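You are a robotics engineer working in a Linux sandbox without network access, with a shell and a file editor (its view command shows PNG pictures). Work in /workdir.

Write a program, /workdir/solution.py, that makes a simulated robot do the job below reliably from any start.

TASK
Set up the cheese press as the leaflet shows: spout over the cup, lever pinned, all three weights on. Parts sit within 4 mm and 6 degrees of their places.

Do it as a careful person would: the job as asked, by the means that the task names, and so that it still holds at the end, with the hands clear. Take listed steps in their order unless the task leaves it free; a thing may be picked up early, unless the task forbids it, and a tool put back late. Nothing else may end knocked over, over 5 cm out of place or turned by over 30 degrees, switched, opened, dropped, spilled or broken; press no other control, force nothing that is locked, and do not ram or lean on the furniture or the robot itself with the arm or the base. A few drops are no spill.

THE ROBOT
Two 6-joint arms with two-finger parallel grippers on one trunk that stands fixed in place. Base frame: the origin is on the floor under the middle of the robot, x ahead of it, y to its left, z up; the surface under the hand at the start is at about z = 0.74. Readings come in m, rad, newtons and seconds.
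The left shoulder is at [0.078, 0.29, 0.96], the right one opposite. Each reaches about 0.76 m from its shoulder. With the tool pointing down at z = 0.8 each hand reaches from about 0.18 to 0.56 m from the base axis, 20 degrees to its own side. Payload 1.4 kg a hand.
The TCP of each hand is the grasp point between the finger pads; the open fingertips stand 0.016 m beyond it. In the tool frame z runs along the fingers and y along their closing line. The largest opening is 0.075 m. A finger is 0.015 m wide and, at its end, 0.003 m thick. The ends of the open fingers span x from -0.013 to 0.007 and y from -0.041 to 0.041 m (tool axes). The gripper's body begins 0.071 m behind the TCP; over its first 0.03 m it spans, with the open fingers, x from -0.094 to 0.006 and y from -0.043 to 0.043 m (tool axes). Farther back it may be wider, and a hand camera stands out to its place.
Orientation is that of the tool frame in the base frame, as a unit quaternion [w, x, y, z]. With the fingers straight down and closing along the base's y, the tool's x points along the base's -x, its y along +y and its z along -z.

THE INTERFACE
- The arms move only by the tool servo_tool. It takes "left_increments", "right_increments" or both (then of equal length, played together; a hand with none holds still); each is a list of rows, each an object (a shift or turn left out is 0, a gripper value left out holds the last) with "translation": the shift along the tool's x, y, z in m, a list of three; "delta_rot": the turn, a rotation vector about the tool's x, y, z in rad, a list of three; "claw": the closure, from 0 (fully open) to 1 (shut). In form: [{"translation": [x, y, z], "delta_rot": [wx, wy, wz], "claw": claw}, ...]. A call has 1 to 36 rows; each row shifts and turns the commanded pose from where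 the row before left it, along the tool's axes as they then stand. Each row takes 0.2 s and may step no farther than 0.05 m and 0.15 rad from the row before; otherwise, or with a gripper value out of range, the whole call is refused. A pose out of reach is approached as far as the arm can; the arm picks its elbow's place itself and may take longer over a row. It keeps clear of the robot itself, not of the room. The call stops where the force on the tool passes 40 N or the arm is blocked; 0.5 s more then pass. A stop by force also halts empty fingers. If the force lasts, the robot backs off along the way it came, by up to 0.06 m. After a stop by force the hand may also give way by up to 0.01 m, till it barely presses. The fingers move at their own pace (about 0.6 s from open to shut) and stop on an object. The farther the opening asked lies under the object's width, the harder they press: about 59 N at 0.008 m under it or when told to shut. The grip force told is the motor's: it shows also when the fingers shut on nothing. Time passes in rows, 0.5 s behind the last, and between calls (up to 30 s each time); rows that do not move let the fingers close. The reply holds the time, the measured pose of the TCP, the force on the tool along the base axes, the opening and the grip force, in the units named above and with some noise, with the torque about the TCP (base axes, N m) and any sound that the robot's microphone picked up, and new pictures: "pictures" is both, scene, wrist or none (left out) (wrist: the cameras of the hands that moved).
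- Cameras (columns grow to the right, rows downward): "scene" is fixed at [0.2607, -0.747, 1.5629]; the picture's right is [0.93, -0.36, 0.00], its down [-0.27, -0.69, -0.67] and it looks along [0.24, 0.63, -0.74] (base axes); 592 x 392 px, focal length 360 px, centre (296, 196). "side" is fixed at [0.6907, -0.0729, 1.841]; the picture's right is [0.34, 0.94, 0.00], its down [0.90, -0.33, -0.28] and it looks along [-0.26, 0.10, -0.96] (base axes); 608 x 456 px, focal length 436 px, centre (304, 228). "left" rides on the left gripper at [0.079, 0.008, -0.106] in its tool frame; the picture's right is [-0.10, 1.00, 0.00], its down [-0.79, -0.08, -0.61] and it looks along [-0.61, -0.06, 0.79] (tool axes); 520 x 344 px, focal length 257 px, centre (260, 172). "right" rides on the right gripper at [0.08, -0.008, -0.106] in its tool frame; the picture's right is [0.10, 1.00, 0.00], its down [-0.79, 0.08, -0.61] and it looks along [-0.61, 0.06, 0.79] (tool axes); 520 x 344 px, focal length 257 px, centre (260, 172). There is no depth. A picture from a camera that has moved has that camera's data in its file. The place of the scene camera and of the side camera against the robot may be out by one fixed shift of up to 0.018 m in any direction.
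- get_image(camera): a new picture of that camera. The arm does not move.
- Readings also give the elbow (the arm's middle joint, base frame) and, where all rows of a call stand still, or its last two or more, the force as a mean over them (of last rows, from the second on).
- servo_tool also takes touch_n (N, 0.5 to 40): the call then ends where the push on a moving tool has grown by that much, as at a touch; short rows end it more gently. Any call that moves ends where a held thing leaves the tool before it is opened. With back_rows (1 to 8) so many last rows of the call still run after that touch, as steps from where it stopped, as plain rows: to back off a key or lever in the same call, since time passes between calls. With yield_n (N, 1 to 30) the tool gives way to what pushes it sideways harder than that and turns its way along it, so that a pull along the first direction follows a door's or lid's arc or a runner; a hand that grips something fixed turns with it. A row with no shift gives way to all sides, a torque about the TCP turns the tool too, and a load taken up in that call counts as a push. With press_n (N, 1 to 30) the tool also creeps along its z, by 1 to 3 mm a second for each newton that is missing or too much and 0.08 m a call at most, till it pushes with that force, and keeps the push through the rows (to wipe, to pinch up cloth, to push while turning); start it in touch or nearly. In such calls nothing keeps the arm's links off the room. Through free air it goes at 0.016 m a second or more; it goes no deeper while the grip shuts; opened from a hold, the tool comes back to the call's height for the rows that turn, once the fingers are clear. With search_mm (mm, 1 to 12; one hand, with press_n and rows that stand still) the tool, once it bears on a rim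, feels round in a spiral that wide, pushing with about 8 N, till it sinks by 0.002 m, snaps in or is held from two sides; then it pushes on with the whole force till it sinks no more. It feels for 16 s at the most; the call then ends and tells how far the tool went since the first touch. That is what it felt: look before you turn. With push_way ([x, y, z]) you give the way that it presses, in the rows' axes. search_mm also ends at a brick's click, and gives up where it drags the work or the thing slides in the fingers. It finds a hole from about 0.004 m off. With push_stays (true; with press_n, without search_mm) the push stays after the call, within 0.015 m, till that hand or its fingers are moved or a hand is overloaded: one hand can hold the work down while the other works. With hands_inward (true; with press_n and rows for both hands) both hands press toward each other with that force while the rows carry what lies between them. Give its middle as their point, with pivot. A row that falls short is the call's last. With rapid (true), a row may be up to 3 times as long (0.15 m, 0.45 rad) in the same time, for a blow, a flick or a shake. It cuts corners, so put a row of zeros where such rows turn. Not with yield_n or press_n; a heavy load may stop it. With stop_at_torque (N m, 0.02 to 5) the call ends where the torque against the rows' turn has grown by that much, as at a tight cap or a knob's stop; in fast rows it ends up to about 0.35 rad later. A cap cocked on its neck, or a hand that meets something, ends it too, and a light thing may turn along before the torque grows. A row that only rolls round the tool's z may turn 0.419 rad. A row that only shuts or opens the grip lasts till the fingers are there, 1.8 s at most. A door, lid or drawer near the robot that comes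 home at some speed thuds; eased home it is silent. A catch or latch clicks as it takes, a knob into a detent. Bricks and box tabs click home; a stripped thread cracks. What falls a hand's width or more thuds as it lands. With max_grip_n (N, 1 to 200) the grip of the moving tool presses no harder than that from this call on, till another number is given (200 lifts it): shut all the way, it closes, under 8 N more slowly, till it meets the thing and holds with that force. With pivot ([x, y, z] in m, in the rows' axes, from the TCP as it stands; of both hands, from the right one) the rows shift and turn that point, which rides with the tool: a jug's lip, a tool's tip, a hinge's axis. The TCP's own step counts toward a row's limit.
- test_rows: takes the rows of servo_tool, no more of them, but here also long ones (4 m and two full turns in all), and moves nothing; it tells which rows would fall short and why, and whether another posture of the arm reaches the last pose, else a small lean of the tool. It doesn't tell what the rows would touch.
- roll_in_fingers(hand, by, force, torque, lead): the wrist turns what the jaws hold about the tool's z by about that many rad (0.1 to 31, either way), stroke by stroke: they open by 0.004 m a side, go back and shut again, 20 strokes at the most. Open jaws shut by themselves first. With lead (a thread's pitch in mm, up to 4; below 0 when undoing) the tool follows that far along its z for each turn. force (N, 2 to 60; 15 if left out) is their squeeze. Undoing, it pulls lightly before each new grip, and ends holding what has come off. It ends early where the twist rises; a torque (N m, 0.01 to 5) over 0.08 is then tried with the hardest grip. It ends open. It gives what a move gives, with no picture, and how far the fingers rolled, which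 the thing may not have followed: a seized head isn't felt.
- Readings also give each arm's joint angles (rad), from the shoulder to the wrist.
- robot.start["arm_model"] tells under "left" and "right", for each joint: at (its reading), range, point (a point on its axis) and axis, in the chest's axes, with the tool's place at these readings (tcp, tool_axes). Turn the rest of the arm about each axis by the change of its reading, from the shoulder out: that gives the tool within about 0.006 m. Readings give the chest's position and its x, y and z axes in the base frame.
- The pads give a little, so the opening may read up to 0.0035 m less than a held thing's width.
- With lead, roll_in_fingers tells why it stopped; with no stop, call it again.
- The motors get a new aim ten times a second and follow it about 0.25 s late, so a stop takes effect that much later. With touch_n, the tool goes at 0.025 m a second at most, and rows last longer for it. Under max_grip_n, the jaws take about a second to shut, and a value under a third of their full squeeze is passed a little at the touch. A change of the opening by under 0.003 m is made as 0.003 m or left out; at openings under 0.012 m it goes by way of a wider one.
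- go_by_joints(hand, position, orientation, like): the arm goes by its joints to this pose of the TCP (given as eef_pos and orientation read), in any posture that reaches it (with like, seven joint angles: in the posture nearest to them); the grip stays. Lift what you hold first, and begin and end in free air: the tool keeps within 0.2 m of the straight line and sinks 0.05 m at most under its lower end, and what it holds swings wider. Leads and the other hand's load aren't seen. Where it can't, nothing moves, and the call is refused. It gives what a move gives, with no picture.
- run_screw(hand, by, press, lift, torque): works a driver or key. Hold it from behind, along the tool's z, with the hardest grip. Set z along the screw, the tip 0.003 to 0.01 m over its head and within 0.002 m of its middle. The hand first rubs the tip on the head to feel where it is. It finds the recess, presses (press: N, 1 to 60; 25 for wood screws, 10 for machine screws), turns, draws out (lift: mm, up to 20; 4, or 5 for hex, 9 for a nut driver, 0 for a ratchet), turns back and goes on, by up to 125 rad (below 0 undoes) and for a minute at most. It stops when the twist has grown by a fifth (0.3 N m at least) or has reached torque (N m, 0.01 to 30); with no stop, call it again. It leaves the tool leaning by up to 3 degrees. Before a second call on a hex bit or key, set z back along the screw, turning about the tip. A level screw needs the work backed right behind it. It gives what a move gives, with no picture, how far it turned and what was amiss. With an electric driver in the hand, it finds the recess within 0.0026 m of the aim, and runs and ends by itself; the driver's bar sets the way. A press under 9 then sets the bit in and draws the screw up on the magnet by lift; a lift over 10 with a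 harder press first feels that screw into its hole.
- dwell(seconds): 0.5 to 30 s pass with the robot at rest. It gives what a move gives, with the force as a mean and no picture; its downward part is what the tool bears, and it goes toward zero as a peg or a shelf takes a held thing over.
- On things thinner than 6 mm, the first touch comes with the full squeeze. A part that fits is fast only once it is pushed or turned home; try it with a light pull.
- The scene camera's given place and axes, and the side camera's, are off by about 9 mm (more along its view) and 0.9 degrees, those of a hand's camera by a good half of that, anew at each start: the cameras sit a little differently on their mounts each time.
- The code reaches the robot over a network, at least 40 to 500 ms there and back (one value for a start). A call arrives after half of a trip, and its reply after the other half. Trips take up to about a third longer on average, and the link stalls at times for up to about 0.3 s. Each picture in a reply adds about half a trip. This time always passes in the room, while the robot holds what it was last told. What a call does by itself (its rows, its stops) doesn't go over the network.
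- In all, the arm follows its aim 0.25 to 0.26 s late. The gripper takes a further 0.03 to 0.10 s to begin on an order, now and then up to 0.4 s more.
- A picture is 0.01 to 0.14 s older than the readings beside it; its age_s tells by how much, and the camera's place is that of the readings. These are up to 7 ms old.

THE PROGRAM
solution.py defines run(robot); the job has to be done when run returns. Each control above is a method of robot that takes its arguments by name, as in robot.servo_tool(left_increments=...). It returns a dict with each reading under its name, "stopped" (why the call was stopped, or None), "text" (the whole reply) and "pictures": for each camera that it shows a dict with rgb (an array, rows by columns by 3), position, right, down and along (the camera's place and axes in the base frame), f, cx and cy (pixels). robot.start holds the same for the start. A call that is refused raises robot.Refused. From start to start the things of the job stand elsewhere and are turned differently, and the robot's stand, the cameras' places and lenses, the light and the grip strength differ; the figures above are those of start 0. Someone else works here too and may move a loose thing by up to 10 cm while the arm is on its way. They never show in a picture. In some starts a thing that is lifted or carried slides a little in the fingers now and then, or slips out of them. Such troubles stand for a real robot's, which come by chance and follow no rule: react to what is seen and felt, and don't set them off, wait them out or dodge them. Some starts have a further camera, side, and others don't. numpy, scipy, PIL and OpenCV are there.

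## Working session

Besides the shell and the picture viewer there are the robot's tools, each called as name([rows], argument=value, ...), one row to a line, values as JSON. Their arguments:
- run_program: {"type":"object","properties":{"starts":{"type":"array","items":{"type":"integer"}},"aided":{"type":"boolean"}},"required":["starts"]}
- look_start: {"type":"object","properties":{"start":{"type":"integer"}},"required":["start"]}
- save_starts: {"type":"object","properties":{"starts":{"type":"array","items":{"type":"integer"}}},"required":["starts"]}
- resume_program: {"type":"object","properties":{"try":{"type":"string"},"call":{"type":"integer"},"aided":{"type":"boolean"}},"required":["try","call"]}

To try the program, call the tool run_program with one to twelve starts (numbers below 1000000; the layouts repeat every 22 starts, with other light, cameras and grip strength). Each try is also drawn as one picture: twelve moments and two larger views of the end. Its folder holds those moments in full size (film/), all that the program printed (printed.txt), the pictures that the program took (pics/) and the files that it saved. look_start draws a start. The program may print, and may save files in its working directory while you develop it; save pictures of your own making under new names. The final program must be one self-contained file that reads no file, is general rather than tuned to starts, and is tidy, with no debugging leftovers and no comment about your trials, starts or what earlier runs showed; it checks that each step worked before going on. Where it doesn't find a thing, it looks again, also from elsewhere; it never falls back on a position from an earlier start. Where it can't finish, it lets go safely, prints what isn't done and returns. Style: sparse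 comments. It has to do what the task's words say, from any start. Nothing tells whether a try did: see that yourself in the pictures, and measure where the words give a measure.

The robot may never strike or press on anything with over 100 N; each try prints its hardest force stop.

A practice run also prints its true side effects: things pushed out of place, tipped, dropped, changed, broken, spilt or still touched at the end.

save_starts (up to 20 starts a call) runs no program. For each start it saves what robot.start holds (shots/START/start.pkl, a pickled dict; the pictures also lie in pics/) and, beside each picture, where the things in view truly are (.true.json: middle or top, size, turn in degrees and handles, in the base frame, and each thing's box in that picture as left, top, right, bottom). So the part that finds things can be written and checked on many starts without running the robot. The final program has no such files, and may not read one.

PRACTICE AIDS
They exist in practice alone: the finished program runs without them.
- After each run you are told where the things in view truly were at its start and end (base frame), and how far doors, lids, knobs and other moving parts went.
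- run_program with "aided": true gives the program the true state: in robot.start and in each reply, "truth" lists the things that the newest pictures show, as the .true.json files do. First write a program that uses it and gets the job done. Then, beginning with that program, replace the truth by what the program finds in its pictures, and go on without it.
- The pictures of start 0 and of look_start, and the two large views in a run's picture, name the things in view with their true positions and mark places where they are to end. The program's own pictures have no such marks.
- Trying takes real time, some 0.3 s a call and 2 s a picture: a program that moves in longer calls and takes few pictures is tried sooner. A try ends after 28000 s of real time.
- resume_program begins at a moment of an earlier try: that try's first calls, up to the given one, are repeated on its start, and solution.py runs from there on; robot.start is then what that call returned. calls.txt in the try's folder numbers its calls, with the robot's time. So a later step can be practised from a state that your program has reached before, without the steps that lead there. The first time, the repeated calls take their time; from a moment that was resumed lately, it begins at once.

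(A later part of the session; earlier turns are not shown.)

```bash
cd /workdir && cat src/i_pilot.py
```

```text
# ------------------------------------------------------- moving and looking

MOST_LEAD = np.r_[[0.016] * 3, [0.06] * 3]


def apart(A, B):
    """Shift and turn from A to B, along the room's axes."""
    return np.r_[B[:3, 3] - A[:3, 3], twist_of(B @ inv(A))[3:]]


def led(T, lead):
    return pose(T[..., :3, 3] + lead[..., :3], nudge(lead)[..., :3, :3] @ T[..., :3, :3])


def within_limits(arm, poses):
    Q = joints_for(arm.side, np.array(poses))
    if np.isnan(Q).any():
        raise Trouble('out of reach')
    return chain(arm.side, np.clip(Q, LOW + 0.01, HIGH - 0.01))[6]


def viewpoints(arm, points, near, far, n=5000):
    """Postures in which the camera has one of the points in the free part of its picture."""
    random = arm.world.random
    H = heading(*random.uniform((-120, 0, -110), (120, 105, 110), (n, 3)).T)
    spots = unit(np.c_[random.uniform((-0.5, -0.45), (0.5, -0.12), (n, 2)), np.ones(n)]) * random.uniform(near, far, (n, 1))
    spots = (H[:, :3, :3] @ apply(arm.camera.local, spots)[..., None])[..., 0]
    Q = arm.solve(pose(random.choice(points, n) - spots) @ H)
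    return Q[(slack(Q) > 0.2) & (np.abs(Q[:, 4] - HALF) < 1.0)]


class Pilot:
    def __init__(self, robot):
        self.robot, self.world = robot, World(robot.start)
        self.views = []

    def servo(self, paths, opening=None, **options):
        """Plays the commanded poses of one arm or both, and comes to rest."""
        paths, rows = {arm: np.concatenate([[arm.command], within_limits(arm, poses)]) for arm, poses in paths.items()}, {}
        for arm, poses in paths.items():
            rows[arm] = [{'translation': t[:3].tolist(), 'delta_rot': t[3:].tolist()}
                         for t in twist_of(inv(poses[:-1]) @ poses[1:])] + [{}]
            if opening is not None:
                rows[arm][0]['claw'] = float(np.clip(1 - opening / WIDEST, 0, 1))
        for part in np.array_split(np.arange(len(poses)), 1 + (len(poses) - 1) // 36):
            try:
                reply = self.robot.servo_tool(**{arm.name + '_increments': [rows[arm][i] for i in part] for arm in rows}, **options)
            except self.robot.Refused as refusal:
                raise Trouble(refusal)
            fault = reply['stopped'] or any('reach' in key for key in reply) and 'out of reach'
            for arm in self.world.arms:
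                arm.width = reply[arm.name + '_width']
            for arm, poses in paths.items():
                arm.read(reply, joints_for(arm.side, poses[part]))
                arm.command = poses[min(part[-1] + 1, len(poses) - 1)]
                if fault:
                    arm.command, arm.lead = arm.reading, np.zeros(6)
            if fault:
                raise Trouble(fault)

    def grip(self, arm, opening, **options):
        self.servo({arm: [arm.command]}, opening, **options)

    def travel(self, arm, goal, opening=None, make_way=True):
        """Goes by a free way to a posture."""
        width, other = arm.width if opening is None else opening, self.world.other(arm)
        if slack(goal) <= 0:
            raise Trouble('out of reach')
        stops = route(arm, goal, width)
        if stops is None and make_way and not other.held and not other.parked:
            self.travel(other, other.home, WIDEST, False)
            stops = route(arm, goal, width)
        if stops is None:
            raise Trouble('no free way')
        Q = np.concatenate([np.linspace(a, b, 30, endpoint=False) for a, b in zip([arm.q] + stops, stops)] + [[goal]])
        T = chain(arm.side, Q)[6]
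        tips = apply(T @ arm.held.local, arm.held.shape.skin[:4]) if arm.held else T[:, None, :3, 3]
        effort = np.maximum.reduce([norm(np.diff(T[:, :3, 3], axis=0), axis=1) / 0.032,
                                    norm(np.diff(tips, axis=0), axis=2).max(1) / 0.04,
                                    turn_of(inv(T[:-1]) @ T[1:]) / 0.12, np.abs(np.diff(Q, axis=0)).max(1) / 0.12])
        done = np.r_[0, np.cumsum(effort)]
        effort = effort * (1 + np.exp(-done[:-1]) + 1.5 * np.exp(done[1:] - done[-1])) * (1.25 if arm.held else 1)
        done = np.r_[0, np.cumsum(effort + 1e-9)]
        times = np.linspace(0, done[-1], 2 + int(done[-1]))[1:]
        Q = np.stack([np.interp(times, done, column) for column in Q.T], 1)
        fading = np.outer(np.exp(-times / 4), apart(arm.aim(arm.q), arm.command))
        self.servo({arm: led(arm.aim(Q), fading)}, opening)
        lag = apart(arm.aim(arm.q), arm.command)
        arm.lead = 0.7 * lag
        if (np.abs(lag) > 0.8 * MOST_LEAD).any():
            arm.command, arm.lead = arm.aim(arm.q), np.zeros(6)

    def park(self, arm):
        if not arm.held and not arm.parked:
            self.travel(arm, arm.home, WIDEST)

    def shove(self, moves, step=0.004):
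        """Moves tools straight through true poses, at each of which they push with a force at a point of theirs."""
        paths = {arm: [arm.command] for arm in moves[0]}
        for move in moves:
            aims = {}
            for arm, (T, *push) in move.items():
                q = arm.solve(T)
                if slack(q) < -0.04:
                    raise Trouble('out of reach')
                aims[arm] = led(arm.aim(q, *push), arm.lead)
            change = norm(np.reshape([apart(paths[arm][-1], aims[arm]) for arm in aims], (-1, 2, 3)), axis=2)
            for arm, aim in aims.items():
                paths[arm] += list(between(paths[arm][-1], aim, 1 + int((change / (step, 0.06)).max())))
        self.servo({arm: poses[1:] for arm, poses in paths.items()})

    def glide(self, arm, T, learn=0.7, step=0.014):
        """Moves the tool straight toward a true pose, and learns by how much the command has to lead."""
        self.shove([{arm: (T,)}], step)
        arm.lead = np.clip(arm.lead + learn * (apart(arm.aim(arm.q), arm.command) - arm.lead), -MOST_LEAD, MOST_LEAD)

    def bring(self, arm, T, within, marks=np.zeros((1, 3)), most=4, weights=np.ones((3, 3)) * np.eye(3)):
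        """Glides until the marks, given in the tool's frame, are near enough to where the pose T has them."""
        for _ in range(most):
            miss = norm((apply(arm.tool, marks) - apply(T, marks)) @ weights, axis=1).max()
            if miss < within and turn_of(inv(T) @ arm.tool) < 1.2 * DEG:
                return
            self.glide(arm, T)
        if norm(arm.tool[:3, 3] - T[:3, 3]) > 0.012:
            raise Trouble('the hand is held up')

    def snap(self, arm):
        view = View(self.world, arm, self.robot.get_image(camera=arm.name)['pictures'][arm.name])
        self.views = self.views[-11:] + [view]
        return view

    def follow(self, view, thing, closely):
        """Tracks a thing in a picture, allowing for some slip if it isn't just where it was."""
        if thing.holder:
            thing.loosen(spread((0.3, 0.05, 0.3), (0.1, 0.4, 0.1)), thing.holder.tool)
            slip = finger_slip(thing)
        else:
            slip = about_middle(thing.shape, thing.pose, spread((7, 7, 1.5), (1, 1, min(12, 0.6 / thing.shape.radius))))
        return track(view, thing, slip, 0.78 if closely else 0.35)

    def look(self, arm, *wanted):
        """Takes a picture and brings the known things up to date; gives those that were seen."""
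        view, seen = self.snap(arm), []
        eye = view.pose[:3, 3]
        things = sorted(self.world.known(), key=lambda t: norm(t.middle - eye) / t.shape.radius ** 0.5)
        for thing in things:
            if thing in wanted or len(seen) < 6 and norm(thing.middle - eye) < 0.55:
                state = self.follow(view, thing, thing in wanted)
                seen += [thing] * bool(state)
                if state is False and not thing.holder and not thing.fitted:
                    self.mislay(thing)
        view.pose = arm.camera.pose
        return seen

    def mislay(self, thing):
        thing.known = False

    def view_from(self, arm, Q, rate, keep_off=None, most=70):
        """Goes to the free posture among Q that has the best rating; tells whether there was one."""
        Q = Q[:600]
        Q = Q[Room(arm).clearance(Q, WIDEST) > 0.024]
        if keep_off is not None and len(Q):
            Q = Q[gaps_between(body_beads(arm.frames(Q), WIDEST), RADII, *keep_off) > 0.03]
        Q = Q[:most]
        rates = np.array([rate(Eye(self.world, arm, T, WIDEST), q) for T, q in zip(arm.frames(Q)[6], Q)])
        rates = rates * np.exp(-0.08 * norm((Q - arm.q) * PACE, axis=1))
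        for i in np.argsort(-rates)[:3]:
            if rates[i] > 0 and route(arm, Q[i], WIDEST):
                self.travel(arm, Q[i], WIDEST)
                return True
        return False

    def overhead(self, arm, points, near, far):
        """Viewpoints at which the hand stays above anything that may stand on the table."""
        Q = viewpoints(arm, points, near, far, 9000)
        T = arm.frames(Q)[6]
        return Q[(lowest(arm, Q) > CRUISE + 0.01) & (T[:, 0, 3] < 0.62) & (T[:, 2, 2] < -0.6)]

    def calibrate(self, arm):
        """Learns the arm's errors from the base of the press, seen in unlike postures."""
        base, used = self.world.base, []

        def rate(eye, q):
            novelty = min(norm((q - p) * (0.7, 1, 1, 1, 1.3, 1)) for p in used)
            return min(eye.sight(base.shape, base.pose, eye.screens(base), 60).weight.sum(), 700) * min(novelty, 1.3)

        for x, y, yaw, pitch in ((0.4, 0.08, 25, 16), (0.46, -0.02, 15, 25), (0.44, 0.16, 60, 22), (0.33, -0.03, 5, 12)) * 2:
            if not base.known or not used:
                self.travel(arm, joints_for(arm.side, pose((x, -arm.side * y, 1.03)) @ heading(arm.side * yaw, pitch)), WIDEST)
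            elif not self.view_from(arm, self.overhead(arm, [base.middle - 0.05 * UP], 0.28, 0.42), rate):
                continue
            view = self.snap(arm)
            if not (base.known and track(view, base) and base.share > 0.5):
                base.known = False
                if not (find([view], base, roughly=True) and track(view, base)):
                    continue
                used = used[:2]
            used.append(arm.q)
            if len(used) == 5:
                break
        if len(used) < 3:
            raise Trouble('the base of the press was not found')

    def scan(self, arm, cells, wanted):
        """Takes the picture that shows most of the places which are still wanted."""
        def shown(eye):
            index = eye.shows(cells, eye.screens())
            return index, np.minimum(0.38 / norm(cells[index] - eye.pose[:3, 3], axis=1), 1.1) ** 3

        def rate(eye, _):
            index, sharpness = shown(eye)
            return np.minimum(wanted[index], 1) @ sharpness

        points = cells[(wanted > 0.5 * wanted.max()) & (arm.side * cells[:, 1] < 0.15)]
        if not len(points) or not self.view_from(arm, self.overhead(arm, points, 0.28, 0.45), rate):
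            return False
        self.look(arm)
        index, sharpness = shown(self.views[-1])
        wanted[index] *= np.exp(-0.9 * sharpness)
        return True

    def survey(self):
        world = self.world
        cells = grid(np.arange(0.19, 0.82, 0.04), np.arange(-0.56, 0.57, 0.04), [TABLE + 0.012])
        wanted, views = np.ones(len(cells)), []
        for arm in world.arms:
            find_mount(View(world, arm, self.robot.start['pictures'][arm.name]))
        self.park(world.left)
        for arm in world.arms[::-1]:
            self.calibrate(arm)
            views.append(self.views[-1])
            for _ in range(5):
                if not world.base.known:
                    self.calibrate(arm)
                views += self.views[-1:] * self.scan(arm, cells, wanted)
            self.park(arm)
        world.top = Top(views)
        things = [world.things[name] for name in SEARCH_ORDER]
        for thing in things * 2:
            if not thing.known:
                find(views, thing)
        for thing in things:
            if not thing.known:
                with suppress(Trouble):
                    self.seek(thing, earlier=views)

    def seek(self, thing, near=None, earlier=()):
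        """Looks for a thing, first near where it was and then everywhere, until it is found."""
        world, views = self.world, [*earlier, *self.views[-1:]]
        cells = grid(np.arange(0.17, 0.86, 0.035), np.arange(-0.6, 0.61, 0.035), [TABLE + 0.012])
        cells = cells[world.top.beyond(cells) < 0]
        wanted = 0.1 + (0 * cells[:, 0] if near is None else np.exp(-(norm(cells[:, :2] - near[:2], axis=1) / 0.13) ** 2))
        if near is None and earlier:
            wanted += Clues(views, thing).hints(cells)
        for count in range(10):
            free = [arm for arm in world.arms if not arm.held]
            arm = max(free, key=lambda arm: wanted ** 2 @ np.exp(-3 * arm.side * cells[:, 1]))
            self.park(world.other(arm))
            if self.scan(arm, cells, wanted):
                views = views[-5:] + self.views[-1:]
                for other in world.things.values():
                    if not other.known and (other is thing or count == 1):
                        find(views, other, near if count < 3 and other is thing else None)
            if thing.known:
                return
        raise Trouble('it is not to be found')


SEARCH_ORDER = ['leaflet', 'bar', 'mold', 'pan', 'follower', 'lever', 'rack', 'post', 'cup', 'weight 1', 'weight 2',
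                'weight 3', 'plunger', 'pin', 'spindle']
```

```bash
cd /workdir && cat src/j_job.py
```

```text
# ------------------------------------------------------------------ the job

class Step:
    """Where a part belongs on its support, how deep it goes in and with how much play; in mm and degrees."""

    def __init__(self, name, support, at, depth, play, marks=((0, 0, 0),), way=-Z, lean=0, watched=False, squeeze=200):
        self.name, self.support, self.at, self.way = name, support, shift(*at), way
        self.depth, self.play, self.marks = depth * MM, play * MM, np.array(marks) * MM
        self.lean, self.watched, self.squeeze = lean * DEG, watched, squeeze


STEPS = [
    Step('cup', 'base', (0, -113, 5.5), 4.2, 2.0, squeeze=14),
    Step('pan', 'base', (0, 0, 48), 7, 1.3),
    Step('mold', 'pan', (0, 0, 4.5), 4.5, 1.3),
    Step('follower', 'mold', (0, 0, 37.3), 21.5, 2),
    Step('post', 'base', (90, 0, 26), 22, 1.5, [(0, -17, 0), (0, 17, 0)], lean=6.5, watched=True),
    Step('bar', 'base', (0, 0, 140), 68, 1.5, [(-90, 0, 0), (90, 0, 0)], watched=True),
    Step('plunger', 'bar', (0, 0, -16.5), 34.5, 1.5, [(-10, 0, 0), (10, 0, 0)], lean=6.5),
    Step('lever', 'base', (56, 0, 177), 31, 1.5, [(-146, 0, 0), (34, 0, 0)], watched=True),
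    Step('pin', 'base', (-90, -8, 187), 42, 1.2, [(0, 33, 0)], Y),
    Step('spindle', 'lever', (145, 0, 1), 19, 1.2, lean=9, watched=True),
    *[Step(f'weight {n + 1}', 'spindle', (0, 0, 22 + 15 * n), 58 - 15 * n, 1.8) for n in range(3)]]
HOVER, LIFT = 0.022, 0.045 * UP
LEVER = Step('lever', 'base', (56, 0, 177), 0, 0, [(-146, 0, 10)])


class Fit:
    """A held part on its way into its place."""

    stride, nudging = 11 * MM, 2.5

    def __init__(self, job, thing, step, berth):
        self.job, self.thing, self.step, self.berth = job, thing, step, berth
        self.arm, self.other = thing.holder, job.world.other(thing.holder)
        self.support, self.watched = job.world.things[step.support], False
        self.turn = thing.turns[turn_of(inv(berth.grip @ thing.local) @ thing.turns).argmin()]
        self.axes = job.seat(step)[:3, :3]
        self.way = self.axes @ step.way

    def target(self, gap, offset=EYE):
        return self.job.seat(self.step, gap) @ offset @ self.turn @ inv(self.thing.local)

    @property
    def marks(self):
        return apply(self.thing.local @ inv(self.turn), self.step.marks)

    @property
    def gap(self):
        return -(apply(inv(self.job.seat(self.step)) @ self.arm.tool, self.marks) - self.step.marks).mean(0) @ self.step.way

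    def line_up(self, gap, within, most, offset=EYE):
        weights = np.eye(3) - 0.75 * bool(gap) * np.outer(self.way, self.way)
        self.job.bring(self.arm, self.target(gap, offset), within, self.marks, most, weights)

    def move(self, gap, offset=EYE, push=0.0, sideways=np.zeros(3)):
        return {self.arm: (self.target(gap, offset), push * self.way + self.axes @ sideways, self.marks.mean(0))}

    def observe(self):
        """Looks at the part and its support; tells whether the part was seen."""
        lever = self.job.world.things['lever']
        self.support.unsettle((0.15, 0.15, 0.05), (0.02, 0.02, 0.05))
        if self.thing.kind in ('spindle', 'weight'):
            lever.loosen(spread(0.1, (0.3, 0.3, 0.05)), lever.pose @ shift(-100, 0, 10))
        wanted = [self.support] + [self.other.held] * bool(self.other.held)
        seen = self.job.watch_load(self.arm, *wanted)
        return self.watched and self.thing in self.job.look(self.other, self.thing, *wanted) or seen

    def tip_in(self):
        """Leans the part so that a corner dips into the hole, and slides it against the far walls."""
        depth, arm = self.step.depth, self.arm
        sides = unit(grid((-1, 1), (-1, 1), (0,)))
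        leans = nudge(np.c_[0 * sides, np.cross(Z, sides) * self.step.lean])
        Q = arm.solve(self.target(depth, leans))
        k = np.argmin(np.minimum(strain(Q) + crowding(Room(arm).clearance(Q)), 50) + arm.world.random.random(4))
        start = pose(-sides[k] * (1.8 * MM + 0.1 * np.abs(self.step.marks).max())) @ leans[k]
        self.line_up(depth + 6 * MM, MM, 4, start)
        self.job.shove([self.move(depth - 4 * MM, start), self.move(depth - 2 * MM, start, 2)])
        self.job.shove([self.move(depth - 2 * MM, leans[k], 2, 4 * sides[k]),
                        self.move(depth - 5 * MM, between(EYE, leans[k], 2)[0], 3)])
        return self.gap < depth - 3 * MM

    def sway(self, gap, push, side):
        """A move that swings the part's tip to one side, about the mouth of the hole."""
        step = self.step
        mouth = pose(step.marks.mean(0) - step.way * max(step.depth - gap, 0))
        swing = nudge(np.r_[0, 0, 0, np.cross(step.way, side) * 1.5 * DEG])
        return self.move(gap, mouth @ swing @ inv(mouth), push, self.nudging * side)

    def press(self, push, wiggle=False):
        gap, across = self.gap - np.sign(push) * 2 * MM, np.cross(self.step.way, X)
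        angles = self.arm.world.random.uniform(0, 7) + 1.05 * np.arange(8 * wiggle)
        moves = [self.sway(gap, push, math.cos(a) * across + math.sin(a) * X) for a in angles]
        self.job.shove(moves + [self.sway(gap, push, 0 * X)], 0.006)
        self.job.shove([self.move(self.gap - np.sign(push) * MM)], 0.006)

    def slide(self, goal):
        """Moves the part in or out, pressing and wiggling where it sticks; tells whether it got to that gap."""
        sign, stalls = np.sign(self.gap - goal), 0
        for _ in range(24):
            before, lead = self.gap, self.arm.lead
            left = sign * (before - goal)
            if left < 2.5 * MM or stalls > 4:
                break
            if stalls:
                self.press(sign * max(stalls, 2), stalls > 1)
                stalls = 0 if sign * (before - self.gap) > 1.5 * MM else stalls + 1
            else:
                stride = min(self.stride, max(6 * MM, left - 3 * MM), left + 2 * MM)
                self.job.glide(self.arm, self.target(before - sign * stride), 0.5, 4 * MM)
                if sign * (before - self.gap) < 0.4 * stride:
                    self.arm.lead, stalls = lead, 1
        return left < 2.5 * MM

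    def sink(self):
        home = self.slide(0)
        if home:
            self.press(1.5)
        return home

    def prepare(self, again):
        if self.step.watched or again:
            self.watched |= self.job.spot(self.other, self.thing, self.step, self.job.seat(self.step, self.step.depth) @ self.turn)

    def enter(self):
        step = self.step
        self.line_up(step.depth + 9 * MM, 2 * MM, 2)
        if not self.observe():
            self.job.unsure = True
            raise Trouble('it is not seen in the hand')
        lead = self.arm.lead
        if not step.lean:
            self.line_up(step.depth + 4 * MM, 0.5 * step.play, 5)
        if not step.lean or self.tip_in():
            self.sink()
        for last in (False, True):
            self.arm.lead = lead
            self.job.glide(self.arm, self.arm.tool, 0)
            self.observe()
            if last or not 3 * MM < self.gap < step.depth - 3 * MM or not self.sink():
                return self.gap < 3 * MM

    def withdraw(self):
        """Draws the part out again, or leaves it where it is stuck."""
        with suppress(Trouble):
            if self.slide(self.step.depth + 6 * MM):
                return self.job.glide(self.arm, self.target(self.step.depth + HOVER), 0.3, 0.008)
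        self.job.set_free(self.arm, self.berth, self.job.world.base)
        raise Trouble('it is stuck')

    def run(self):
        job = self.job
        job.travel(self.arm, self.arm.solve(self.target(self.step.depth + HOVER)))
        seen = self.observe()
        for attempt in range(4):
            try:
                self.prepare(attempt or not seen)
                if self.enter():
                    break
            except Trouble:
                if not self.arm.emptied and self.gap < self.step.depth + 3 * MM:
                    self.withdraw()
                raise
            self.withdraw()
        else:
            raise Trouble('it does not go in')
        job.set_free(self.arm, self.berth, self.support)
        for arm in (self.arm, self.other)[:1 + self.watched]:
            job.look(arm, self.thing, self.support)


class PinFit(Fit):
    """The other hand holds the lever level until the pin has passed through it."""

    stride, nudging = 8 * MM, 1.5

    def prepare(self, again):
        job, lever = self.job, self.job.world.things['lever']
        if not lever.holder:
            grips, room = grips_for(lever), Room(self.other, [lever], self.arm.solve(self.target(0)))
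            fits = berths(self.other, lever, lever.pose, grips, 0.01 * UP, room=room)
            cost = fits.cost + 6 * np.abs(fits.grip[:, 0, 3] + 0.1)
            if np.isinf(cost.min()):
                raise Trouble('the lever cannot be held')
            job.take(self.other, lever, some(fits, cost.argmin()), 200)
        self.lever, self.watched = Fit(job, lever, LEVER, self.other.berth), True
        for _ in range(2):
            self.observe()
            self.lever.line_up(0, 0.7 * MM, 3)

    def sway(self, gap, push, side):
        move, hole = super().sway(gap, push, side), LEVER.marks[0]
        if self.other.held and gap < 36 * MM:
            seesaw = shift(-56) @ rot(1, side[2] * 2.5 * MM / (-0.056 - hole[0])) @ shift(56)
            move.update(self.lever.move(0, shift(3 * side[0]) @ seesaw))
        return move

    def sink(self):
        if self.other.held:
            if not self.slide(19 * MM):
                return False
            self.job.set_free(self.other, self.other.berth, self.job.world.base)
            self.other.world.things['lever'].fitted = True
        return super().sink()


class Job(Pilot):
    unsure, shunned, reason = False, (), 'it would not stay'

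    def seat(self, step, gap=0.0):
        T = self.world.things[step.support].pose @ pose(-gap * step.way) @ step.at
        if step.support in ('pan', 'mold'):
            T = pose(np.r_[self.world.base.pose[:2, 3] - T[:2, 3], 0] / 2) @ T
        return T

    def misfit(self, thing, step):
        """How far, and by what angle, a part is from its place."""
        off = inv(self.seat(step)) @ thing.pose
        axis = 1 if thing.kind == 'pin' else 2
        turn = math.acos(min(off[axis, axis], 1)) if len(thing.turns) > 2 else turn_of(off @ thing.turns).min()
        centre = np.zeros(3) if thing.kind == 'pan' else thing.shape.middle
        return norm(apply(off, centre) - centre), turn

    def in_place(self, thing, step, within=3.5 * MM):
        far, turn = self.misfit(thing, step)
        return far < within + 4 * MM * (thing.kind == 'lever') and turn < 5 * DEG

    def take(self, arm, thing, berth, squeeze):
        """Goes round a thing, watching it on the way, and grips it; a hand that holds it lets go."""
        def target(gap):
            return thing.pose @ pose(gap * berth.way) @ berth.grip

        planned, seen, giver = target(0), False, thing.holder
        self.shunned += planned,
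        self.travel(arm, arm.solve(target(STANDOFF)), berth.opening)
        for gap, within in ((0.02, 3 * MM), (0, 1.3 * MM)):
            seen |= thing in self.look(arm, thing)
            off = twist_of(inv(planned) @ target(0))
            if not thing.known or norm(off[:3]) > 7 * MM or norm(off[3:]) > 9 * DEG:
                if gap == 0:
                    self.glide(arm, pose(planned[:3, :3] @ inv(berth.grip)[:3, :3] @ berth.way * STANDOFF) @ planned)
                self.shunned = ()
                raise Trouble('it has moved')
            if not seen:
                thing.known = bool(thing.holder)
                raise Trouble('it is not to be seen')
            self.bring(arm, target(gap), within)
        self.grip(arm, 0, max_grip_n=squeeze)
        T = thing.pose
        if not -5.5 * MM < arm.width - berth.width < 4 * MM:
            self.let_go(arm, berth, T)
            thing.unsettle(5, 5)
            raise Trouble('the grip is amiss')
        if giver:
            self.grip(giver, giver.berth.opening, max_grip_n=200)
            giver.held = None
        self.hold(arm, thing, berth)
        self.shunned = ()
        if giver:
            self.let_go(giver, giver.berth, T)

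    def hold(self, arm, thing, berth):
        """Takes in that the thing is now centred between this hand's fingers."""
        thing.attach(arm)
        thing.local = thing.local @ berth.grip @ inv(berth.held)
        thing.loosen(spread((1, 2.5, 1), (2.5, 2, 2.5)), arm.tool)
        A = adjoint(berth.held)
        slack_y = 1.5 if berth.width < 6 * MM else 0.4
        self.world.assume(thing, arm, arm.tool @ inv(berth.held), A @ spread((8, slack_y, 8), (3 * slack_y, 20, 3 * slack_y)) @ A.T)
        arm.held, arm.gripped, arm.berth, thing.fitted = thing, arm.width, berth, False

    def let_go(self, arm, berth, T):
        """Opens the fingers and draws them back from a thing at the pose T."""
        self.grip(arm, berth.opening, max_grip_n=200)
        self.glide(arm, pose(T[:3, :3] @ berth.way * STANDOFF) @ arm.tool)

    def watch_load(self, arm, *others):
        """Tells whether the held thing is seen."""
        thing = arm.held
        if arm.emptied:
            raise Trouble('it has slipped out')
        return thing in self.look(arm, thing, self.world.base, *others) or regain(self.views[-1], thing)

    def spot(self, arm, thing, step, T):
        """Brings the free hand's camera to where it best sees the part meet its support."""
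        world, worker = self.world, thing.holder
        support, marks = world.things[step.support], apply(T, step.marks)
        lateral = np.eye(3) - np.outer(*[support.pose[:3, :3] @ step.way] * 2)

        def information(eye):
            total = []
            for mark in marks:
                doubt = 0
                for each in (thing, support):
                    sight = eye.sight(each.shape, each.pose, eye.screens(each), 200)
                    A = sight.rates(np.zeros(6))[2][:, :3] @ each.pose[:3, :3].T * MM
                    weight = sight.weight * np.exp(-(norm(apply(each.pose, sight.rows[:, 0]) - mark, axis=1) / 0.045) ** 2)
                    doubt = doubt + np.linalg.inv(A.T @ (A * weight[:, None]) + 0.01 * np.eye(3))
                total.append(np.linalg.inv(doubt))
            return np.array(total)

        own = information(Eye(world, worker, worker.tool, worker.width)) + 0.5 * np.eye(3)
        path = worker.solve(np.array([self.seat(step, gap) for gap in (0, step.depth / 2)]) @ inv(self.seat(step)) @ T @ inv(thing.local))
        path = path[slack(path) > 0]
        beads = body_beads(worker.frames(path), WIDEST).reshape(-1, 3)
        return self.view_from(
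            arm, viewpoints(arm, marks, 0.15, 0.34),
            lambda eye, _: 1 / np.trace(lateral @ np.linalg.inv(own + information(eye)).sum(0)),
            (beads, np.tile(RADII, len(path))) if len(path) else None)

    def set_free(self, arm, berth, parent=None):
        thing, arm.held = arm.held, None
        T = arm.tool @ inv(berth.grip)
        self.glide(arm, arm.tool, 0)
        thing.attach(parent)
        thing.unsettle(1, 1.5)
        self.let_go(arm, berth, T)

    def put_down(self, arm, thing, T, berth):
        """Sets the held thing on the table at the pose T."""
        turn = berth.grip @ thing.local
        self.travel(arm, arm.solve(shift(z=35) @ T @ berth.grip))
        self.watch_load(arm)
        self.bring(arm, shift(z=8) @ T @ turn @ inv(thing.local), 2 * MM)
        self.glide(arm, shift(z=-6) @ T @ turn @ inv(thing.local), 0, 4 * MM)
        self.set_free(arm, berth)
        lay_down(thing, 2)
        thing.known = thing in self.look(arm, thing)

    def hand_over(self, giver, thing, move, squeeze):
        self.travel(giver, giver.solve(move.at @ inv(thing.local)))
        self.watch_load(giver)
        giver.berth = move.berth
        self.take(self.world.other(giver), thing, move.second, squeeze)

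    def advance(self, thing, step, aside):
        """Makes the next move that brings a part nearer to its place, or aside; tells whether it has got there."""
        world, seat = self.world, self.seat(step)
        carry = -(seat[:3, :3] @ step.way) * (step.depth + HOVER)
        lodged = world.things[step.support].fitted or step.support == 'base'
        lift = carry if lodged and norm(thing.pose[:3, 3] - seat[:3, 3]) < step.depth + 0.01 else LIFT
        fitters = [] if aside or self.unsure else [world.left] if thing.kind == 'pin' else world.arms
        move = plan(thing, seat, carry, lift, fitters, self.shunned)
        arm = move.arm
        self.park(world.other(arm))
        if not thing.holder:
            self.take(arm, thing, move.first, step.squeeze)
            self.glide(arm, pose(lift) @ arm.tool, 0.5, 0.01)
            self.watch_load(arm)
        elif move.kind == 'relay':
            self.put_down(arm, thing, move.at, move.berth)
            self.unsure = False
            return aside
        elif move.kind == 'handover':
            self.hand_over(arm, thing, move, step.squeeze)
        else:
            (PinFit if thing.kind == 'pin' else Fit)(self, thing, step, move.berth).run()
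            thing.fitted = self.in_place(thing, step)
            if not thing.fitted:
                raise Trouble('it is not in its place')
            level = self.seat(step) @ thing.turns[turn_of(inv(thing.pose) @ self.seat(step) @ thing.turns).argmin()]
            if thing.kind not in ('pin', 'lever', 'spindle'):
                world.assume(thing, thing.parent, level, spread((step.play / MM,) * 2 + (1,), (0.5, 0.5, 90)))
        return thing.fitted

    def mount(self, step, aside=False):
        """Brings a part to its place, or out of the way, whatever happens to it meanwhile."""
        thing, troubles, self.shunned = self.world.things[step.name], 0, ()
        for _ in range(24):
            try:
                for needed in (self.world.base, thing):
                    if not needed.known:
                        self.seek(needed, needed.middle if needed.middle[2] > 0.7 else None)
                if self.advance(thing, step, aside):
                    return True
            except Trouble as trouble:
                self.recover(thing, trouble)
                troubles += 1
            if troubles > (2 if aside and not thing.holder else 9):
                break
        return False

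    def recover(self, thing, trouble):
        self.reason = trouble
        for arm in self.world.arms:
            held = arm.held
            if held and arm.emptied:
                held.attach(None)
                arm.held, held.known, self.unsure = None, False, False
            elif held and held is not thing:
                with suppress(Trouble):
                    self.set_free(arm, arm.berth, self.world.base)
                held.fitted = True

    def loose(self):
        return [(step, thing) for step in STEPS for thing in [self.world.things[step.name]] if thing.known and not thing.fitted]

    def clear_the_way(self):
        """Lays aside the parts that the growing press would put out of reach."""
        world, places, built, gone = self.world, {'base': self.world.base.pose}, [], []

        def effort(thing, *imagined):
            costs = []
            for arm in world.arms:
                room = Room(arm, [thing] + gone * bool(imagined), world.other(arm).home)
                room.shapes += imagined
                grips, first = pickups(arm, thing, LIFT, room=room)
                costs.append((grips.costs + first.cost).min())
            return min(costs)

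        for step in STEPS:
            thing = world.things[step.name]
            if built and thing.known and not thing.fitted and norm(thing.middle - world.base.middle) < 0.36:
                if effort(thing, *built) > effort(thing) + 3:
                    self.mount(step, True)
            places[step.name] = places[step.support] @ step.at
            built.append((thing.shape, places[step.name]))
            gone.append(thing)

    def unburden(self, thing):
        """Lays aside what lies on a part."""
        for step, other in self.loose():
            if thing.known and other is not thing:
                P = apply(pose(np.outer((0.3, 0.6, 1), LIFT)) @ thing.pose, thing.shape.probes)
                if gaps_to(other.shape, other.pose, P, 0).min() < 0:
                    self.mount(step, True)

    def inspect(self):
        """Looks the press over with both hands; a part that is not in its place counts as loose again."""
        world, steps = self.world, [step for step in STEPS if self.world.things[step.name].fitted]
        unseen = [world.things[step.name] for step in steps]

        def rate(eye, _):
            return sum(min(eye.sight(t.shape, t.pose, eye.screens(t), 40).weight.sum(), 200) ** 0.5 for t in unseen)

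        for thing in unseen:
            thing.unsettle(0.3, 0.2)
        for arm in world.arms * 2:
            if unseen:
                self.park(world.other(arm))
                if self.view_from(arm, viewpoints(arm, [t.middle for t in unseen], 0.22, 0.36), rate, most=30):
                    seen = self.look(arm, world.base, *unseen)
                    unseen = [thing for thing in unseen if thing not in seen]
        for step in steps:
            thing = world.things[step.name]
            thing.known = thing not in unseen
            thing.fitted = thing.known and self.in_place(thing, step, 5 * MM)

    def assemble(self):
        things = [self.world.things[step.name] for step in STEPS]
        self.clear_the_way()
        for _ in range(3):
            for n, (step, thing) in enumerate(zip(STEPS, things)):
                if not thing.fitted:
                    if n and any(later.fitted for later in things[n:]):
                        raise Trouble(f'the {step.name} has shifted')
                    self.unburden(thing)
                    if not self.mount(step):
                        raise Trouble(f'{step.name}: {self.reason}')
            self.inspect()
            if all(thing.fitted for thing in things):
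                return

    def finish(self):
        """Lays down whatever is still held and takes the hands away."""
        for step in STEPS:
            if self.world.things[step.name].holder:
                self.mount(step, True)
        for arm in self.world.arms * 2:
            with suppress(Trouble):
                if arm.held:
                    self.set_free(arm, arm.berth)
                self.park(arm)


def run(robot):
    job = Job(robot)
    try:
        job.survey()
        job.assemble()
    except Trouble as trouble:
        print('Stopped:', trouble)
    job.finish()
    missing = [step.name for step in STEPS if not job.world.things[step.name].fitted]
    print('Not done: ' + ', '.join(missing) if missing else 'The press is set up.')
```

```bash
cd /workdir && cat dev/hooks.py build.py t_mock.py rp.py lg.sh lf.sh lv.py ed.py
```

```text
import re, resource, pickle as _pickle, time as _time, traceback as _tb, os as _os
cv2.setNumThreads(1)
np.set_printoptions(precision=1, suppress=True, linewidth=200)
RESUME = UPTO = None
LIMIT, PATCH = 1500, ''
_NAME = {'cheese press base': 'base', 'guide post': 'post', 'cross bar': 'bar', 'plunger': 'plunger', 'press lever': 'lever', 'pivot pin': 'pin', 'weight spindle': 'spindle', 'iron weight': 'weight', 'follower': 'follower', 'whey cup': 'cup', 'curd mold': 'mold', 'drip pan': 'pan'}
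_tap = None


def say(*a):
    if _tap and a[0] is not None: print('%4d %6.1f' % (_tap.n, _tap.clock), *a, file=_tap.text, flush=True)


class Tap:
    def __init__(s, robot):
        global _tap
        s.robot, s.start, s.Refused, s.n, s.clock, s.last = robot, robot.start, robot.Refused, 0, 0, robot.start
        s.f, s.text, _tap = open('log.pkl', 'wb'), open('log.txt', 'w'), s
        s.keep('start', {}, robot.start)

    def keep(s, *rec):
        _pickle.dump((s.n, *rec), s.f); s.f.flush()

    def __getattr__(s, name):
        def call(**k):
            if s.clock > LIMIT: raise SystemExit
            r = getattr(s.robot, name)(**k)
            s.n += 1; s.clock = r.get('clock', s.clock); s.last = {**s.last, **r}
            s.keep(name, k, {**r, 'pictures': {c: {**p, 'rgb': cv2.imencode('.jpg', p['rgb'], [1, 97, cv2.IMWRITE_JPEG_SAMPLING_FACTOR, cv2.IMWRITE_JPEG_SAMPLING_FACTOR_444])[1]} for c, p in r.get('pictures', {}).items()}})
            extra = {x: v for x, v in r.items() if v and not x.startswith(('left_', 'right_', 'chest')) and x not in ('clock', 'text', 'pictures', 'truth') and 'allow a turn' not in x and not x.startswith('stop') or x == 'stopped' and v}
            if extra: say('   !!', name, extra)
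            return r
        return call


def _wrap(owner, name, before=None, after=None):
    f = owner[name] if isinstance(owner, dict) else getattr(owner, name)
    def g(*a, **k):
        if before: say(before(*a, **k))
        t0 = _time.process_time()
        r = f(*a, **k)
        if after: say(after(r, *a, **k), '[%.1fs]' % (_time.process_time() - t0) if _time.process_time() - t0 > 1.5 else '')
        return r
    owner.__setitem__(name, g) if isinstance(owner, dict) else setattr(owner, name, g)


def _err(t):
    c = [np.array(x['centre']) for x in _tap.last.get('truth') or [] if _NAME.get(x['name']) == t.kind]
    if not c: return ''
    e = min((t.middle - x for x in c), key=norm) * 1e3
    return '(%.1f %.1f %.1f)' % tuple(e) if norm(e) > 1.5 or t.holder else ''


def _looked(seen, job, arm, *wanted):
    w = job.world
    _tap.keep('look', arm.name, dict(cam=arm.camera.pose, tools=[a.tool for a in w.arms], beads=[body_beads(a.links, a.width) for a in w.arms], things={t.name: t.pose for t in w.known()}))
    return '    look %s ' % arm.name[0] + ' '.join('%s%s%.0f%s' % (t.name[:3], ':' if t in seen else '?', 100 * (getattr(t, 'share', 0) or 0), _err(t)) for t in w.things.values() if t in seen or t in wanted)


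def _glid(r, job, arm, T, *a, **k):
    f = _tap.last[arm.name + '_contact_force']
    return '      glide %s off %s lead %s F %s' % (arm.name[0], apart(T, arm.tool) * 1e3, arm.lead[:3] * 1e3, np.array(f))


def _at(arm, T): return '%s (%.3f %.3f %.3f) pitch %.0f' % (arm.name, *T[:3, 3], math.acos(-T[2, 2]) / DEG)


_g = globals()
_wrap(Pilot, 'look', after=_looked)
_wrap(Pilot, 'glide', after=_glid)
_wrap(Pilot, 'travel', after=lambda r, j, arm, *a: '    travel ' + _at(arm, arm.tool))
_wrap(Pilot, 'grip', after=lambda r, j, arm, o, **k: '    grip %s %.1f -> %.1f mm %.0f N' % (arm.name, o * 1e3, arm.width * 1e3, _tap.last[arm.name + '_finger_force']))
_wrap(Pilot, 'mislay', lambda j, t: '  MISLAID ' + t.name)
_wrap(Pilot, 'seek', lambda j, t, *a, **k: '  SEEK ' + t.name)
_wrap(_g, 'regain', after=lambda r, v, t: '  REGAIN %s %s' % (t.name, r))
_wrap(Job, 'inspect', lambda j: 'STEP inspect')
_wrap(Pilot, 'calibrate', after=lambda r, j, a: '  calibrated %s dq %s t %s base %s' % (a.name, a.errors[:6] / DEG, a.errors[11:14] * 1e3, _err(j.world.base)))
_wrap(_g, 'find', after=lambda r, v, t, *a, **k: '  find %s %s %s tilt %.0f %s %s' % (t.name, r, t.middle * 1e3, math.acos(min(1, t.pose[2, 2])) / DEG, _err(t) if r else '', ' '.join('%.2f/%.2f' % d for d in sorted(t.debug)[::-1][:3])))
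_wrap(_g, 'plan', after=lambda m, t, *a, **k: '  plan %s: %s cost %.1f %s' % (t.name, m.kind, m.cost, _at(m.arm, t.pose @ m.first.grip)))
_wrap(Job, 'recover', lambda j, t, e: '  TROUBLE %s: %s' % (t.name, e))
_wrap(Job, 'misfit', after=lambda r, j, t, s: '  misfit %s %.1f mm %.1f deg' % (t.name, r[0] * 1e3, r[1] / DEG))
def _fitlog(f): return 'gap %.1f off %s F %s' % (f.gap * 1e3, apart(f.target(f.gap), f.arm.tool) * 1e3, np.array(_tap.last[f.arm.name + '_contact_force']))
_wrap(Pilot, 'shove', after=lambda r, j, m, *a: '      shove F %s' % [np.array(_tap.last[x.name + '_contact_force']) for x in m[0]] if len(next(iter(m[-1].values()))) > 1 and next(iter(m[-1].values()))[1].any() else None)
_wrap(Fit, 'press', after=lambda r, f, *a: '      press %s %s' % (a, _fitlog(f)))
for _n in ('slide', 'tip_in', 'enter'): _wrap(Fit, _n, after=lambda r, f, *a, _n=_n: '    %s %s %s' % (_n, r, _fitlog(f)))
_wrap(Fit, 'run', lambda f: '  FIT %s %s' % (f.thing.name, f.arm.name))
_wrap(Fit, 'withdraw', lambda f: '  WITHDRAW %s gap %.1f' % (f.thing.name, f.gap * 1e3))
for _n in ('take', 'put_down', 'hand_over'): _wrap(Job, _n, lambda j, a, t, *x, _n=_n: '  %s %s %s' % (_n.upper(), t.name, a.name))


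class _P(_pickle.Pickler):
    def persistent_id(s, o):
        if isinstance(o, type) and _g.get(o.__name__) is o and o.__module__ == Job.__module__: return 'c' + o.__name__
        if isinstance(o, Shape): return 's' + next(k for k, v in SHAPES.items() if v is o)
        if isinstance(o, (Tap, View)): return 'r'


class _U(_pickle.Unpickler):
    def persistent_load(s, i): return _g[i[1:]] if i[0] == 'c' else SHAPES[i[1:]] if i[0] == 's' else None


_mount = Job.mount


def _mount_saved(job, step, *a, **k):
    if UPTO and not a and STEPS.index(step) >= UPTO: raise SystemExit
    with open('ck_%d_%.2f.pkl' % (_tap.n, _tap.clock), 'wb') as f: _P(f).dump((_tap.n, job))
    say('STEP', step.name + '(aside)' * bool(a))
    r = _mount(job, step, *a, **k)
    say('DONE' if r else 'FAILED', step.name)
    return r


Job.mount, _run, _clear, _Job = _mount_saved, run, Job.clear_the_way, Job


def run(robot):
    tap = Tap(robot)
    try:
        if robot.start['clock'] > 0:
            import glob
            found = [p for p in glob.glob('/workdir/runs/*_start%s/ck_*_*.pkl' % re.search(r'start(\d+)', _os.getcwd()).group(1)) if abs(float(p[:-4].split('_')[-1]) - robot.start['clock']) < 0.9]
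            tap.n, job = min((_U(open(p, 'rb')).load() for p in ([RESUME] if RESUME else found)), key=lambda c: sum(norm(a.q - np.delete(robot.start[a.name + '_joint angles'], 2)) for a in c[1].world.arms))
            say('resume', robot.start['clock'], [norm(a.q - np.delete(robot.start[a.name + '_joint angles'], 2)) for a in job.world.arms])
            tap.clock = robot.start['clock']; exec(PATCH)
            job.robot, job.views = tap, []
            Job.survey, Job.__new__, Job.__init__ = (lambda j: None), (lambda c, r: job), (lambda j, r: None)
            type(job).clear_the_way = _clear if not job.world.things['cup'].fitted else lambda j: None
            _run(tap)
        else:
            _run(tap)
    except SystemExit:
        pass
    except Exception:
        say(_tb.format_exc()); print(_tb.format_exc()[-600:])
    say('END cpu %.0f mem %d' % (_time.process_time(), resource.getrusage(0).ru_maxrss / 1e3))
"""build.py [final | NAME]: concatenates src/*.py (+ dev/hooks.py + dev/NAME.py) into solution.py"""
import sys,glob
def source(): return ''.join(open(f).read() for f in sorted(glob.glob('/workdir/src/*.py')))
if __name__=='__main__':
    s=source()
    if sys.argv[1]!='final':
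        s+='\n\n'+open('/workdir/dev/hooks.py').read()
        for n in sys.argv[1:]:
            if '=' in n: s+='\n'+n+'\n'
            elif n!='dev': s+='\n\n'+open(f'/workdir/dev/{n}.py').read()
    compile(s,'solution.py','exec')
    open('/workdir/solution.py','w').write(s.rstrip()+'\n')
    print(len(s.splitlines()),'lines')
"""t_mock.py L...: the whole job on a kinematic stand-in, without vision; prints troubles"""
from t_plan import *
import S as M, traceback
V=os.environ.get('V')
class Mock:
    class Refused(Exception): pass
    def __init__(s,job): s.job=job; s.clock=0; s.cmd={a:chain(a.side,a.q)[6] for a in job.world.arms}; s.width={a:.075 for a in job.world.arms}; s.q={a:a.q for a in job.world.arms}
    def servo_tool(s,max_grip_n=None,**k):
        r={'stopped':None}
        assert len({len(v) for v in k.values()})==1
        for a in s.cmd:
            for row in k.get(a.name+'_increments',[]):
                t=np.r_[row.get('translation',[0]*3),row.get('delta_rot',[0]*3)]
                if norm(t[:3])>.05 or norm(t[3:])>.15: raise s.Refused('step %s'%t)
                s.cmd[a]=s.cmd[a]@nudge(t); q=joints_for(a.side,s.cmd[a])
                if not ((q>LOW)&(q<HIGH)).all(): r['reach']=1; break
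                s.q[a]=q-a.load(chain(a.side,q))/STIFFNESS
                if 'claw' in row: s.width[a]=.075*(1-row['claw']) or s.job.expect
            T=chain(a.side,s.q[a])[6]; x,y,z,w=Rotation.from_matrix(T[:3,:3]).as_quat()
            r.update({a.name+'_joint angles':np.insert(s.q[a],2,0),a.name+'_eef_pos':T[:3,3],a.name+'_orientation':[w,x,y,z],a.name+'_width':s.width[a]})
        s.clock+=.2*len(next(iter(k.values())))+.9
        return r
class MJ(Job):
    def look(s,arm,*wanted):
        for t in wanted: t.share=.9
        s.robot.clock+=.3; return list(wanted)
    def take(s,arm,thing,berth,*a):
        s.expect=berth.width; s.say('take',thing,arm); return super().take(arm,thing,berth,*a)
    def recover(s,thing,e): s.out.append('TROUBLE %s: %s @%s'%(thing.name,e,'<'.join(f.name for f in traceback.extract_tb(e.__traceback__)[:0:-1][:4]))); super().recover(thing,e)
    def put_down(s,arm,thing,*a): s.say('down',thing,arm); return super().put_down(arm,thing,*a)
    def say(s,what,thing,arm):
        if V: s.out.append('%s %s %s %.0f'%(what,thing.name[:3],arm.name[0],s.robot.clock))
    def mount(s,step,aside=False):
        if aside: s.out.append('ASIDE '+step.name)
        return super().mount(step,aside)
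Fit.press=(lambda f: lambda s,push,wiggle=False: (f(s,push*1e-3,True),s.job.glide(s.arm,s.target(0))))(Fit.press)
_mv=Fit.move
Fit.move=lambda s,gap,offset=EYE,push=0.,sideways=np.zeros(3): _mv(s,gap,offset,push*1e-3,sideways*1e-3)
def mock(s):
    w=world_of(s); j=MJ.__new__(MJ); j.robot=type('R',(),{'start':tl.start(s)}); MJ.__init__(j,j.robot); j.world=w; j.out=[]
    for a in w.arms: a.command=a.reading=chain(a.side,a.q)[6]; a.width=.075
    j.robot=Mock(j); return j
if __name__=='__main__':
  for s in map(int,sys.argv[1:]):
    t0=time.process_time(); j=mock(s)
    for t in j.world.things.values():
        if not t.known and t.name!='rack': j.out.append('unknown '+t.name)
    try: j.assemble(); j.finish()
    except Trouble as e: j.out.append('STOP %s'%e)
    except Exception: j.out.append(traceback.format_exc()[-900:])
    o=[x for i,x in enumerate(j.out) if x not in j.out[:i]]
    print('L%d %.0fs cpu %.0f left %s | '%(s,j.robot.clock,time.process_time()-t0,[st.name for st in STEPS if not j.world.things[st.name].fitted][:1])+' | '.join(o),flush=True)
"""replay(run, ck, upto, old=True): feeds a dev run's logged replies to the program again; gives (globals, job). Log: TMP/log.txt"""
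import sys, os, glob, pickle, types, cv2, numpy as np
from PIL import Image
TMP = os.environ.get('RP', '/tmp/rp')
def records(d):
    f = open(f'/workdir/runs/{d}/log.pkl', 'rb')
    while True:
        try: yield pickle.load(f)
        except Exception: return
class End(SystemExit): pass
def replay(d, ck, upto, old=True, prep=None):
    pngs = sorted(p for p in glob.glob(f'/workdir/runs/{d}/pics/*.png') if '/000_' not in p)
    pngs.sort(key=lambda p: int(os.path.basename(p).split('_')[0]))
    calls, k = {}, 0
    for r in records(d):
        if r[1] == 'start': start = r[3]
        elif r[1] != 'look':
            calls[r[0]] = r[1:] + (k,); k += r[1] == 'get_image'
    pngs = pngs[len(pngs) - k:]
    src = open(f'/workdir/runs/{d}/solution.py').read() if old else ''.join(open(f).read() for f in sorted(glob.glob('/workdir/src/*.py'))) + open('/workdir/dev/hooks.py').read()
    os.makedirs(TMP, exist_ok=True); os.chdir(TMP); open('sol.py', 'w').write(src)
    M = types.ModuleType('sol'); sys.modules['sol'] = M; g = M.__dict__; exec(compile(src, TMP + '/sol.py', 'exec'), g)
    class Robot:
        class Refused(Exception): pass
        def __getattr__(s, name):
            def call(**kw):
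                n = g['_tap'].n + 1
                for key, rows in kw.items():
                    for i, row in enumerate(rows if key.endswith('increments') else ()):
                        if np.linalg.norm(row.get('translation', 0)) > .05 or np.linalg.norm(row.get('delta_rot', 0)) > .15: print('REFUSED', n, i, row); raise s.Refused('row')
                if n > upto or n not in calls or calls[n][0] != name or name == 'get_image' and calls[n][1] != kw:
                    s.pending = name, kw; print('replay ends before', n, name); raise End
                r = calls[n][2]
                if name == 'get_image': r = {**r, 'pictures': {c: {**p, 'rgb': np.array(Image.open(pngs[calls[n][3]]).convert('RGB'))} for c, p in r['pictures'].items()}}
                return r
            return call
    robot = Robot(); robot.start = start
    tap = g['Tap'](robot); g['LIMIT'] = 1e9
    if prep: prep(g)
    try:
        if ck:
            tap.n, job = g['_U'](open(glob.glob(f'/workdir/runs/{d}/ck_{ck}_*')[0], 'rb')).load()
            job.robot, job.views = tap, []
            if job.world.things['cup'].fitted: g['Job'].clear_the_way = lambda j: None
        else:
            job = g['Job'](tap); job.survey()
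        job.assemble()
    except End: pass
    except g['Trouble'] as e: print('Trouble', e)
    return g, job
if __name__ == '__main__':
    replay(sys.argv[1], int(sys.argv[2]), int(sys.argv[3]), len(sys.argv) < 5); os.system('cut -c1-200 ' + TMP + '/log.txt | tail -40')
#!/bin/bash
# lg.sh RUN [starts]: short story of a dev run
for d in /workdir/runs/$1_start${2:-*}; do echo "== $(basename $d)"; grep -E 'STEP|TROUBLE|FAILED|END|MISLAID|SEEK|!!|Error|REGAIN|WITHDRAW|PUT_DOWN|HAND_OVER' $d/log.txt | awk '{if($3=="STEP"){printf "\n%s@%s/%d ",$4,$1,$2}else{n=$1;$1="";$2="";gsub(/ +/," ");printf "|%s%s", n, substr($0,1,70)}}' | cut -c1-${W:-420}; echo; done
#!/bin/bash
# lf.sh RUN_startS from to keep-regex : log lines, only the named things
awk -v a=$2 -v b=$3 '$1>=a && $1<=b' /workdir/runs/$1/log.txt | python3 -c "
import sys,re
keep=sys.argv[1].split(',')
for l in sys.stdin:
    l=re.sub(r' (\w{3})[:?]\d+(\([^)]*\))?',lambda m:m.group(0) if m.group(1) in keep else '',l)
    l=re.sub(r'^ *(\d+) +(\d+)\.\d',r'\1',l); l=re.sub(r'\[ +','[',re.sub(' +',' ',l)).replace('. ',' ')
    if len(sys.argv)>2 and 'glide' in l: continue
    print(l.rstrip()[:200])
" ${4:-bas} $5
"""lv.py RUN_startS call[,call..] [b] [crop=x0,y0,x1,y1]: pictures of a dev run with the estimated edges"""
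from S import *
import pickle
from mont import mont
def records(d):
    f=open(f'/workdir/runs/{d}/log.pkl','rb')
    while True:
        try: yield pickle.load(f)
        except Exception: return
def picture(p): return {**p,'rgb':cv2.imdecode(p['rgb'],1) if p['rgb'].ndim<3 else p['rgb']}
def draw(p,st,name,scale=2,beads=False,dots=True):
    im=cv2.resize(p['rgb'],None,fx=scale,fy=scale,interpolation=cv2.INTER_CUBIC)
    e=Eye.__new__(Eye); e.f,e.centre,e.size=p['f'],np.array([p['cx'],p['cy']])-.5,np.array(p['rgb'].shape[1::-1])
    if st and dots:
        k=int(name=='right'); e.pose=st['cam']; e.beads=st['beads'][1-k]
        things={n:(SHAPES[n.split()[0]],T) for n,T in st['things'].items()}
        for n,(sh,T) in things.items():
            s=e.sight(sh,T,[(a,b,3e-4) for m,(a,b) in things.items() if m!=n],500)
            if len(s.rows):
                for (u,v),r in zip((s.project(np.zeros(6))[0]+.5)*scale-.5,s.rim): cv2.circle(im,(int(u*16),int(v*16)),13,(0,255,255) if r else (255,0,255),-1,cv2.LINE_AA,4)
        if beads:
            C=apply(inv(e.pose),e.beads)
            for c,(u,v),r in zip(C,e.pixels(C)*scale,RADII):
                if c[2]>.04: cv2.circle(im,(int(u),int(v)),int(scale*e.f*r/c[2]),(255,255,0),1)
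    return np.ascontiguousarray(im[::-1,::-1])
def shots(d,calls):
    out={}
    for r in records(d):
        if r[0] in calls:
            if r[1]=='get_image': out[r[0]]=[r[2]['camera'],picture(r[3]['pictures'][r[2]['camera']]),None]
            elif r[1]=='look' and r[0] in out: out[r[0]][2]=r[3]
    return out
def views_at(d,calls):
    """(view, poses, truth) for each call, with a world of its own"""
    out=[];width={};start=None
    for r in records(d):
        if r[1]=='start': start=r[3] if r[3].get('pictures') and len(r[3]['pictures'])>2 else next(records('009_start0'))[3]
        if r[1]=='servo_tool': width={n:r[3][n+'_width'] for n in ('left','right')}
        if r[0] in calls and r[1]=='get_image': p=picture(r[3]['pictures'][r[2]['camera']]); tr=r[3].get('truth')
        if r[0] in calls and r[1]=='look':
            w=World(start); st=r[3]; k=int(r[2]=='right'); a=w.arms[k]; a.lens=p['f'],np.array([p['cx'],p['cy']])-.5,a.lens[2]
            v=View(w,a,p); v.pose=st['cam']; v.beads=st['beads'][1-k]; v.fingers=finger_poses(st['tools'][k],width[r[2]]); v.call=r[0]
            for n,T in st['things'].items(): w.things[n].local=T; w.things[n].known=True
            out.append((v,w,tr))
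    return out
if __name__=='__main__':
    calls=[int(c) for c in sys.argv[2].split(',')]; opt=sys.argv[3:]
    crop=next((eval(o[5:]) for o in opt if o.startswith('crop=')),None); scale=next((float(o[2:]) for o in opt if o.startswith('s=')),1.5)
    ims=[]
    for n,(name,p,st) in shots(sys.argv[1],calls).items():
        im=draw(p,st,name,scale,'b' in opt,'raw' not in opt)
        if crop: im=np.ascontiguousarray(im[int(crop[1]*scale):int(crop[3]*scale),int(crop[0]*scale):int(crop[2]*scale)])
        cv2.putText(im,f'{n} {name}',(5,18),0,.6,(255,255,0),2); ims.append(im)
    cols=next((int(o[2:]) for o in opt if o.startswith('c=')),min(2,len(ims)))
    ims+=[0*ims[0]]*(-len(ims)%cols)
    cv2.imwrite('/workdir/v/lv.png',np.vstack([np.hstack(ims[i:i+cols]) for i in range(0,len(ims),cols)])[...,::-1])
def checkpoint(path):
    import S as M
    class U(pickle.Unpickler):
        def persistent_load(s,i): return getattr(M,i[1:]) if i[0]=='c' else SHAPES[i[1:]] if i[0]=='s' else None
    return U(open(glob.glob('/workdir/runs/'+path)[0],'rb')).load()[1]
def sub(f,*pairs):
    f=f if '/' in f else '/workdir/src/'+f
    s=open(f).read()
    for a,b in zip(pairs[::2],pairs[1::2]):
        assert s.count(a)==1,(f,a,s.count(a)); s=s.replace(a,b)
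    open(f,'w').write(s)
def cut(f,a,b,new):
    f=f if '/' in f else '/workdir/src/'+f
    s=open(f).read(); assert s.count(a)==1,(f,a,s.count(a)); i=s.index(a); j=s.index(b,i) if b else len(s)
    open(f,'w').write(s[:i]+new+s[j:])
```

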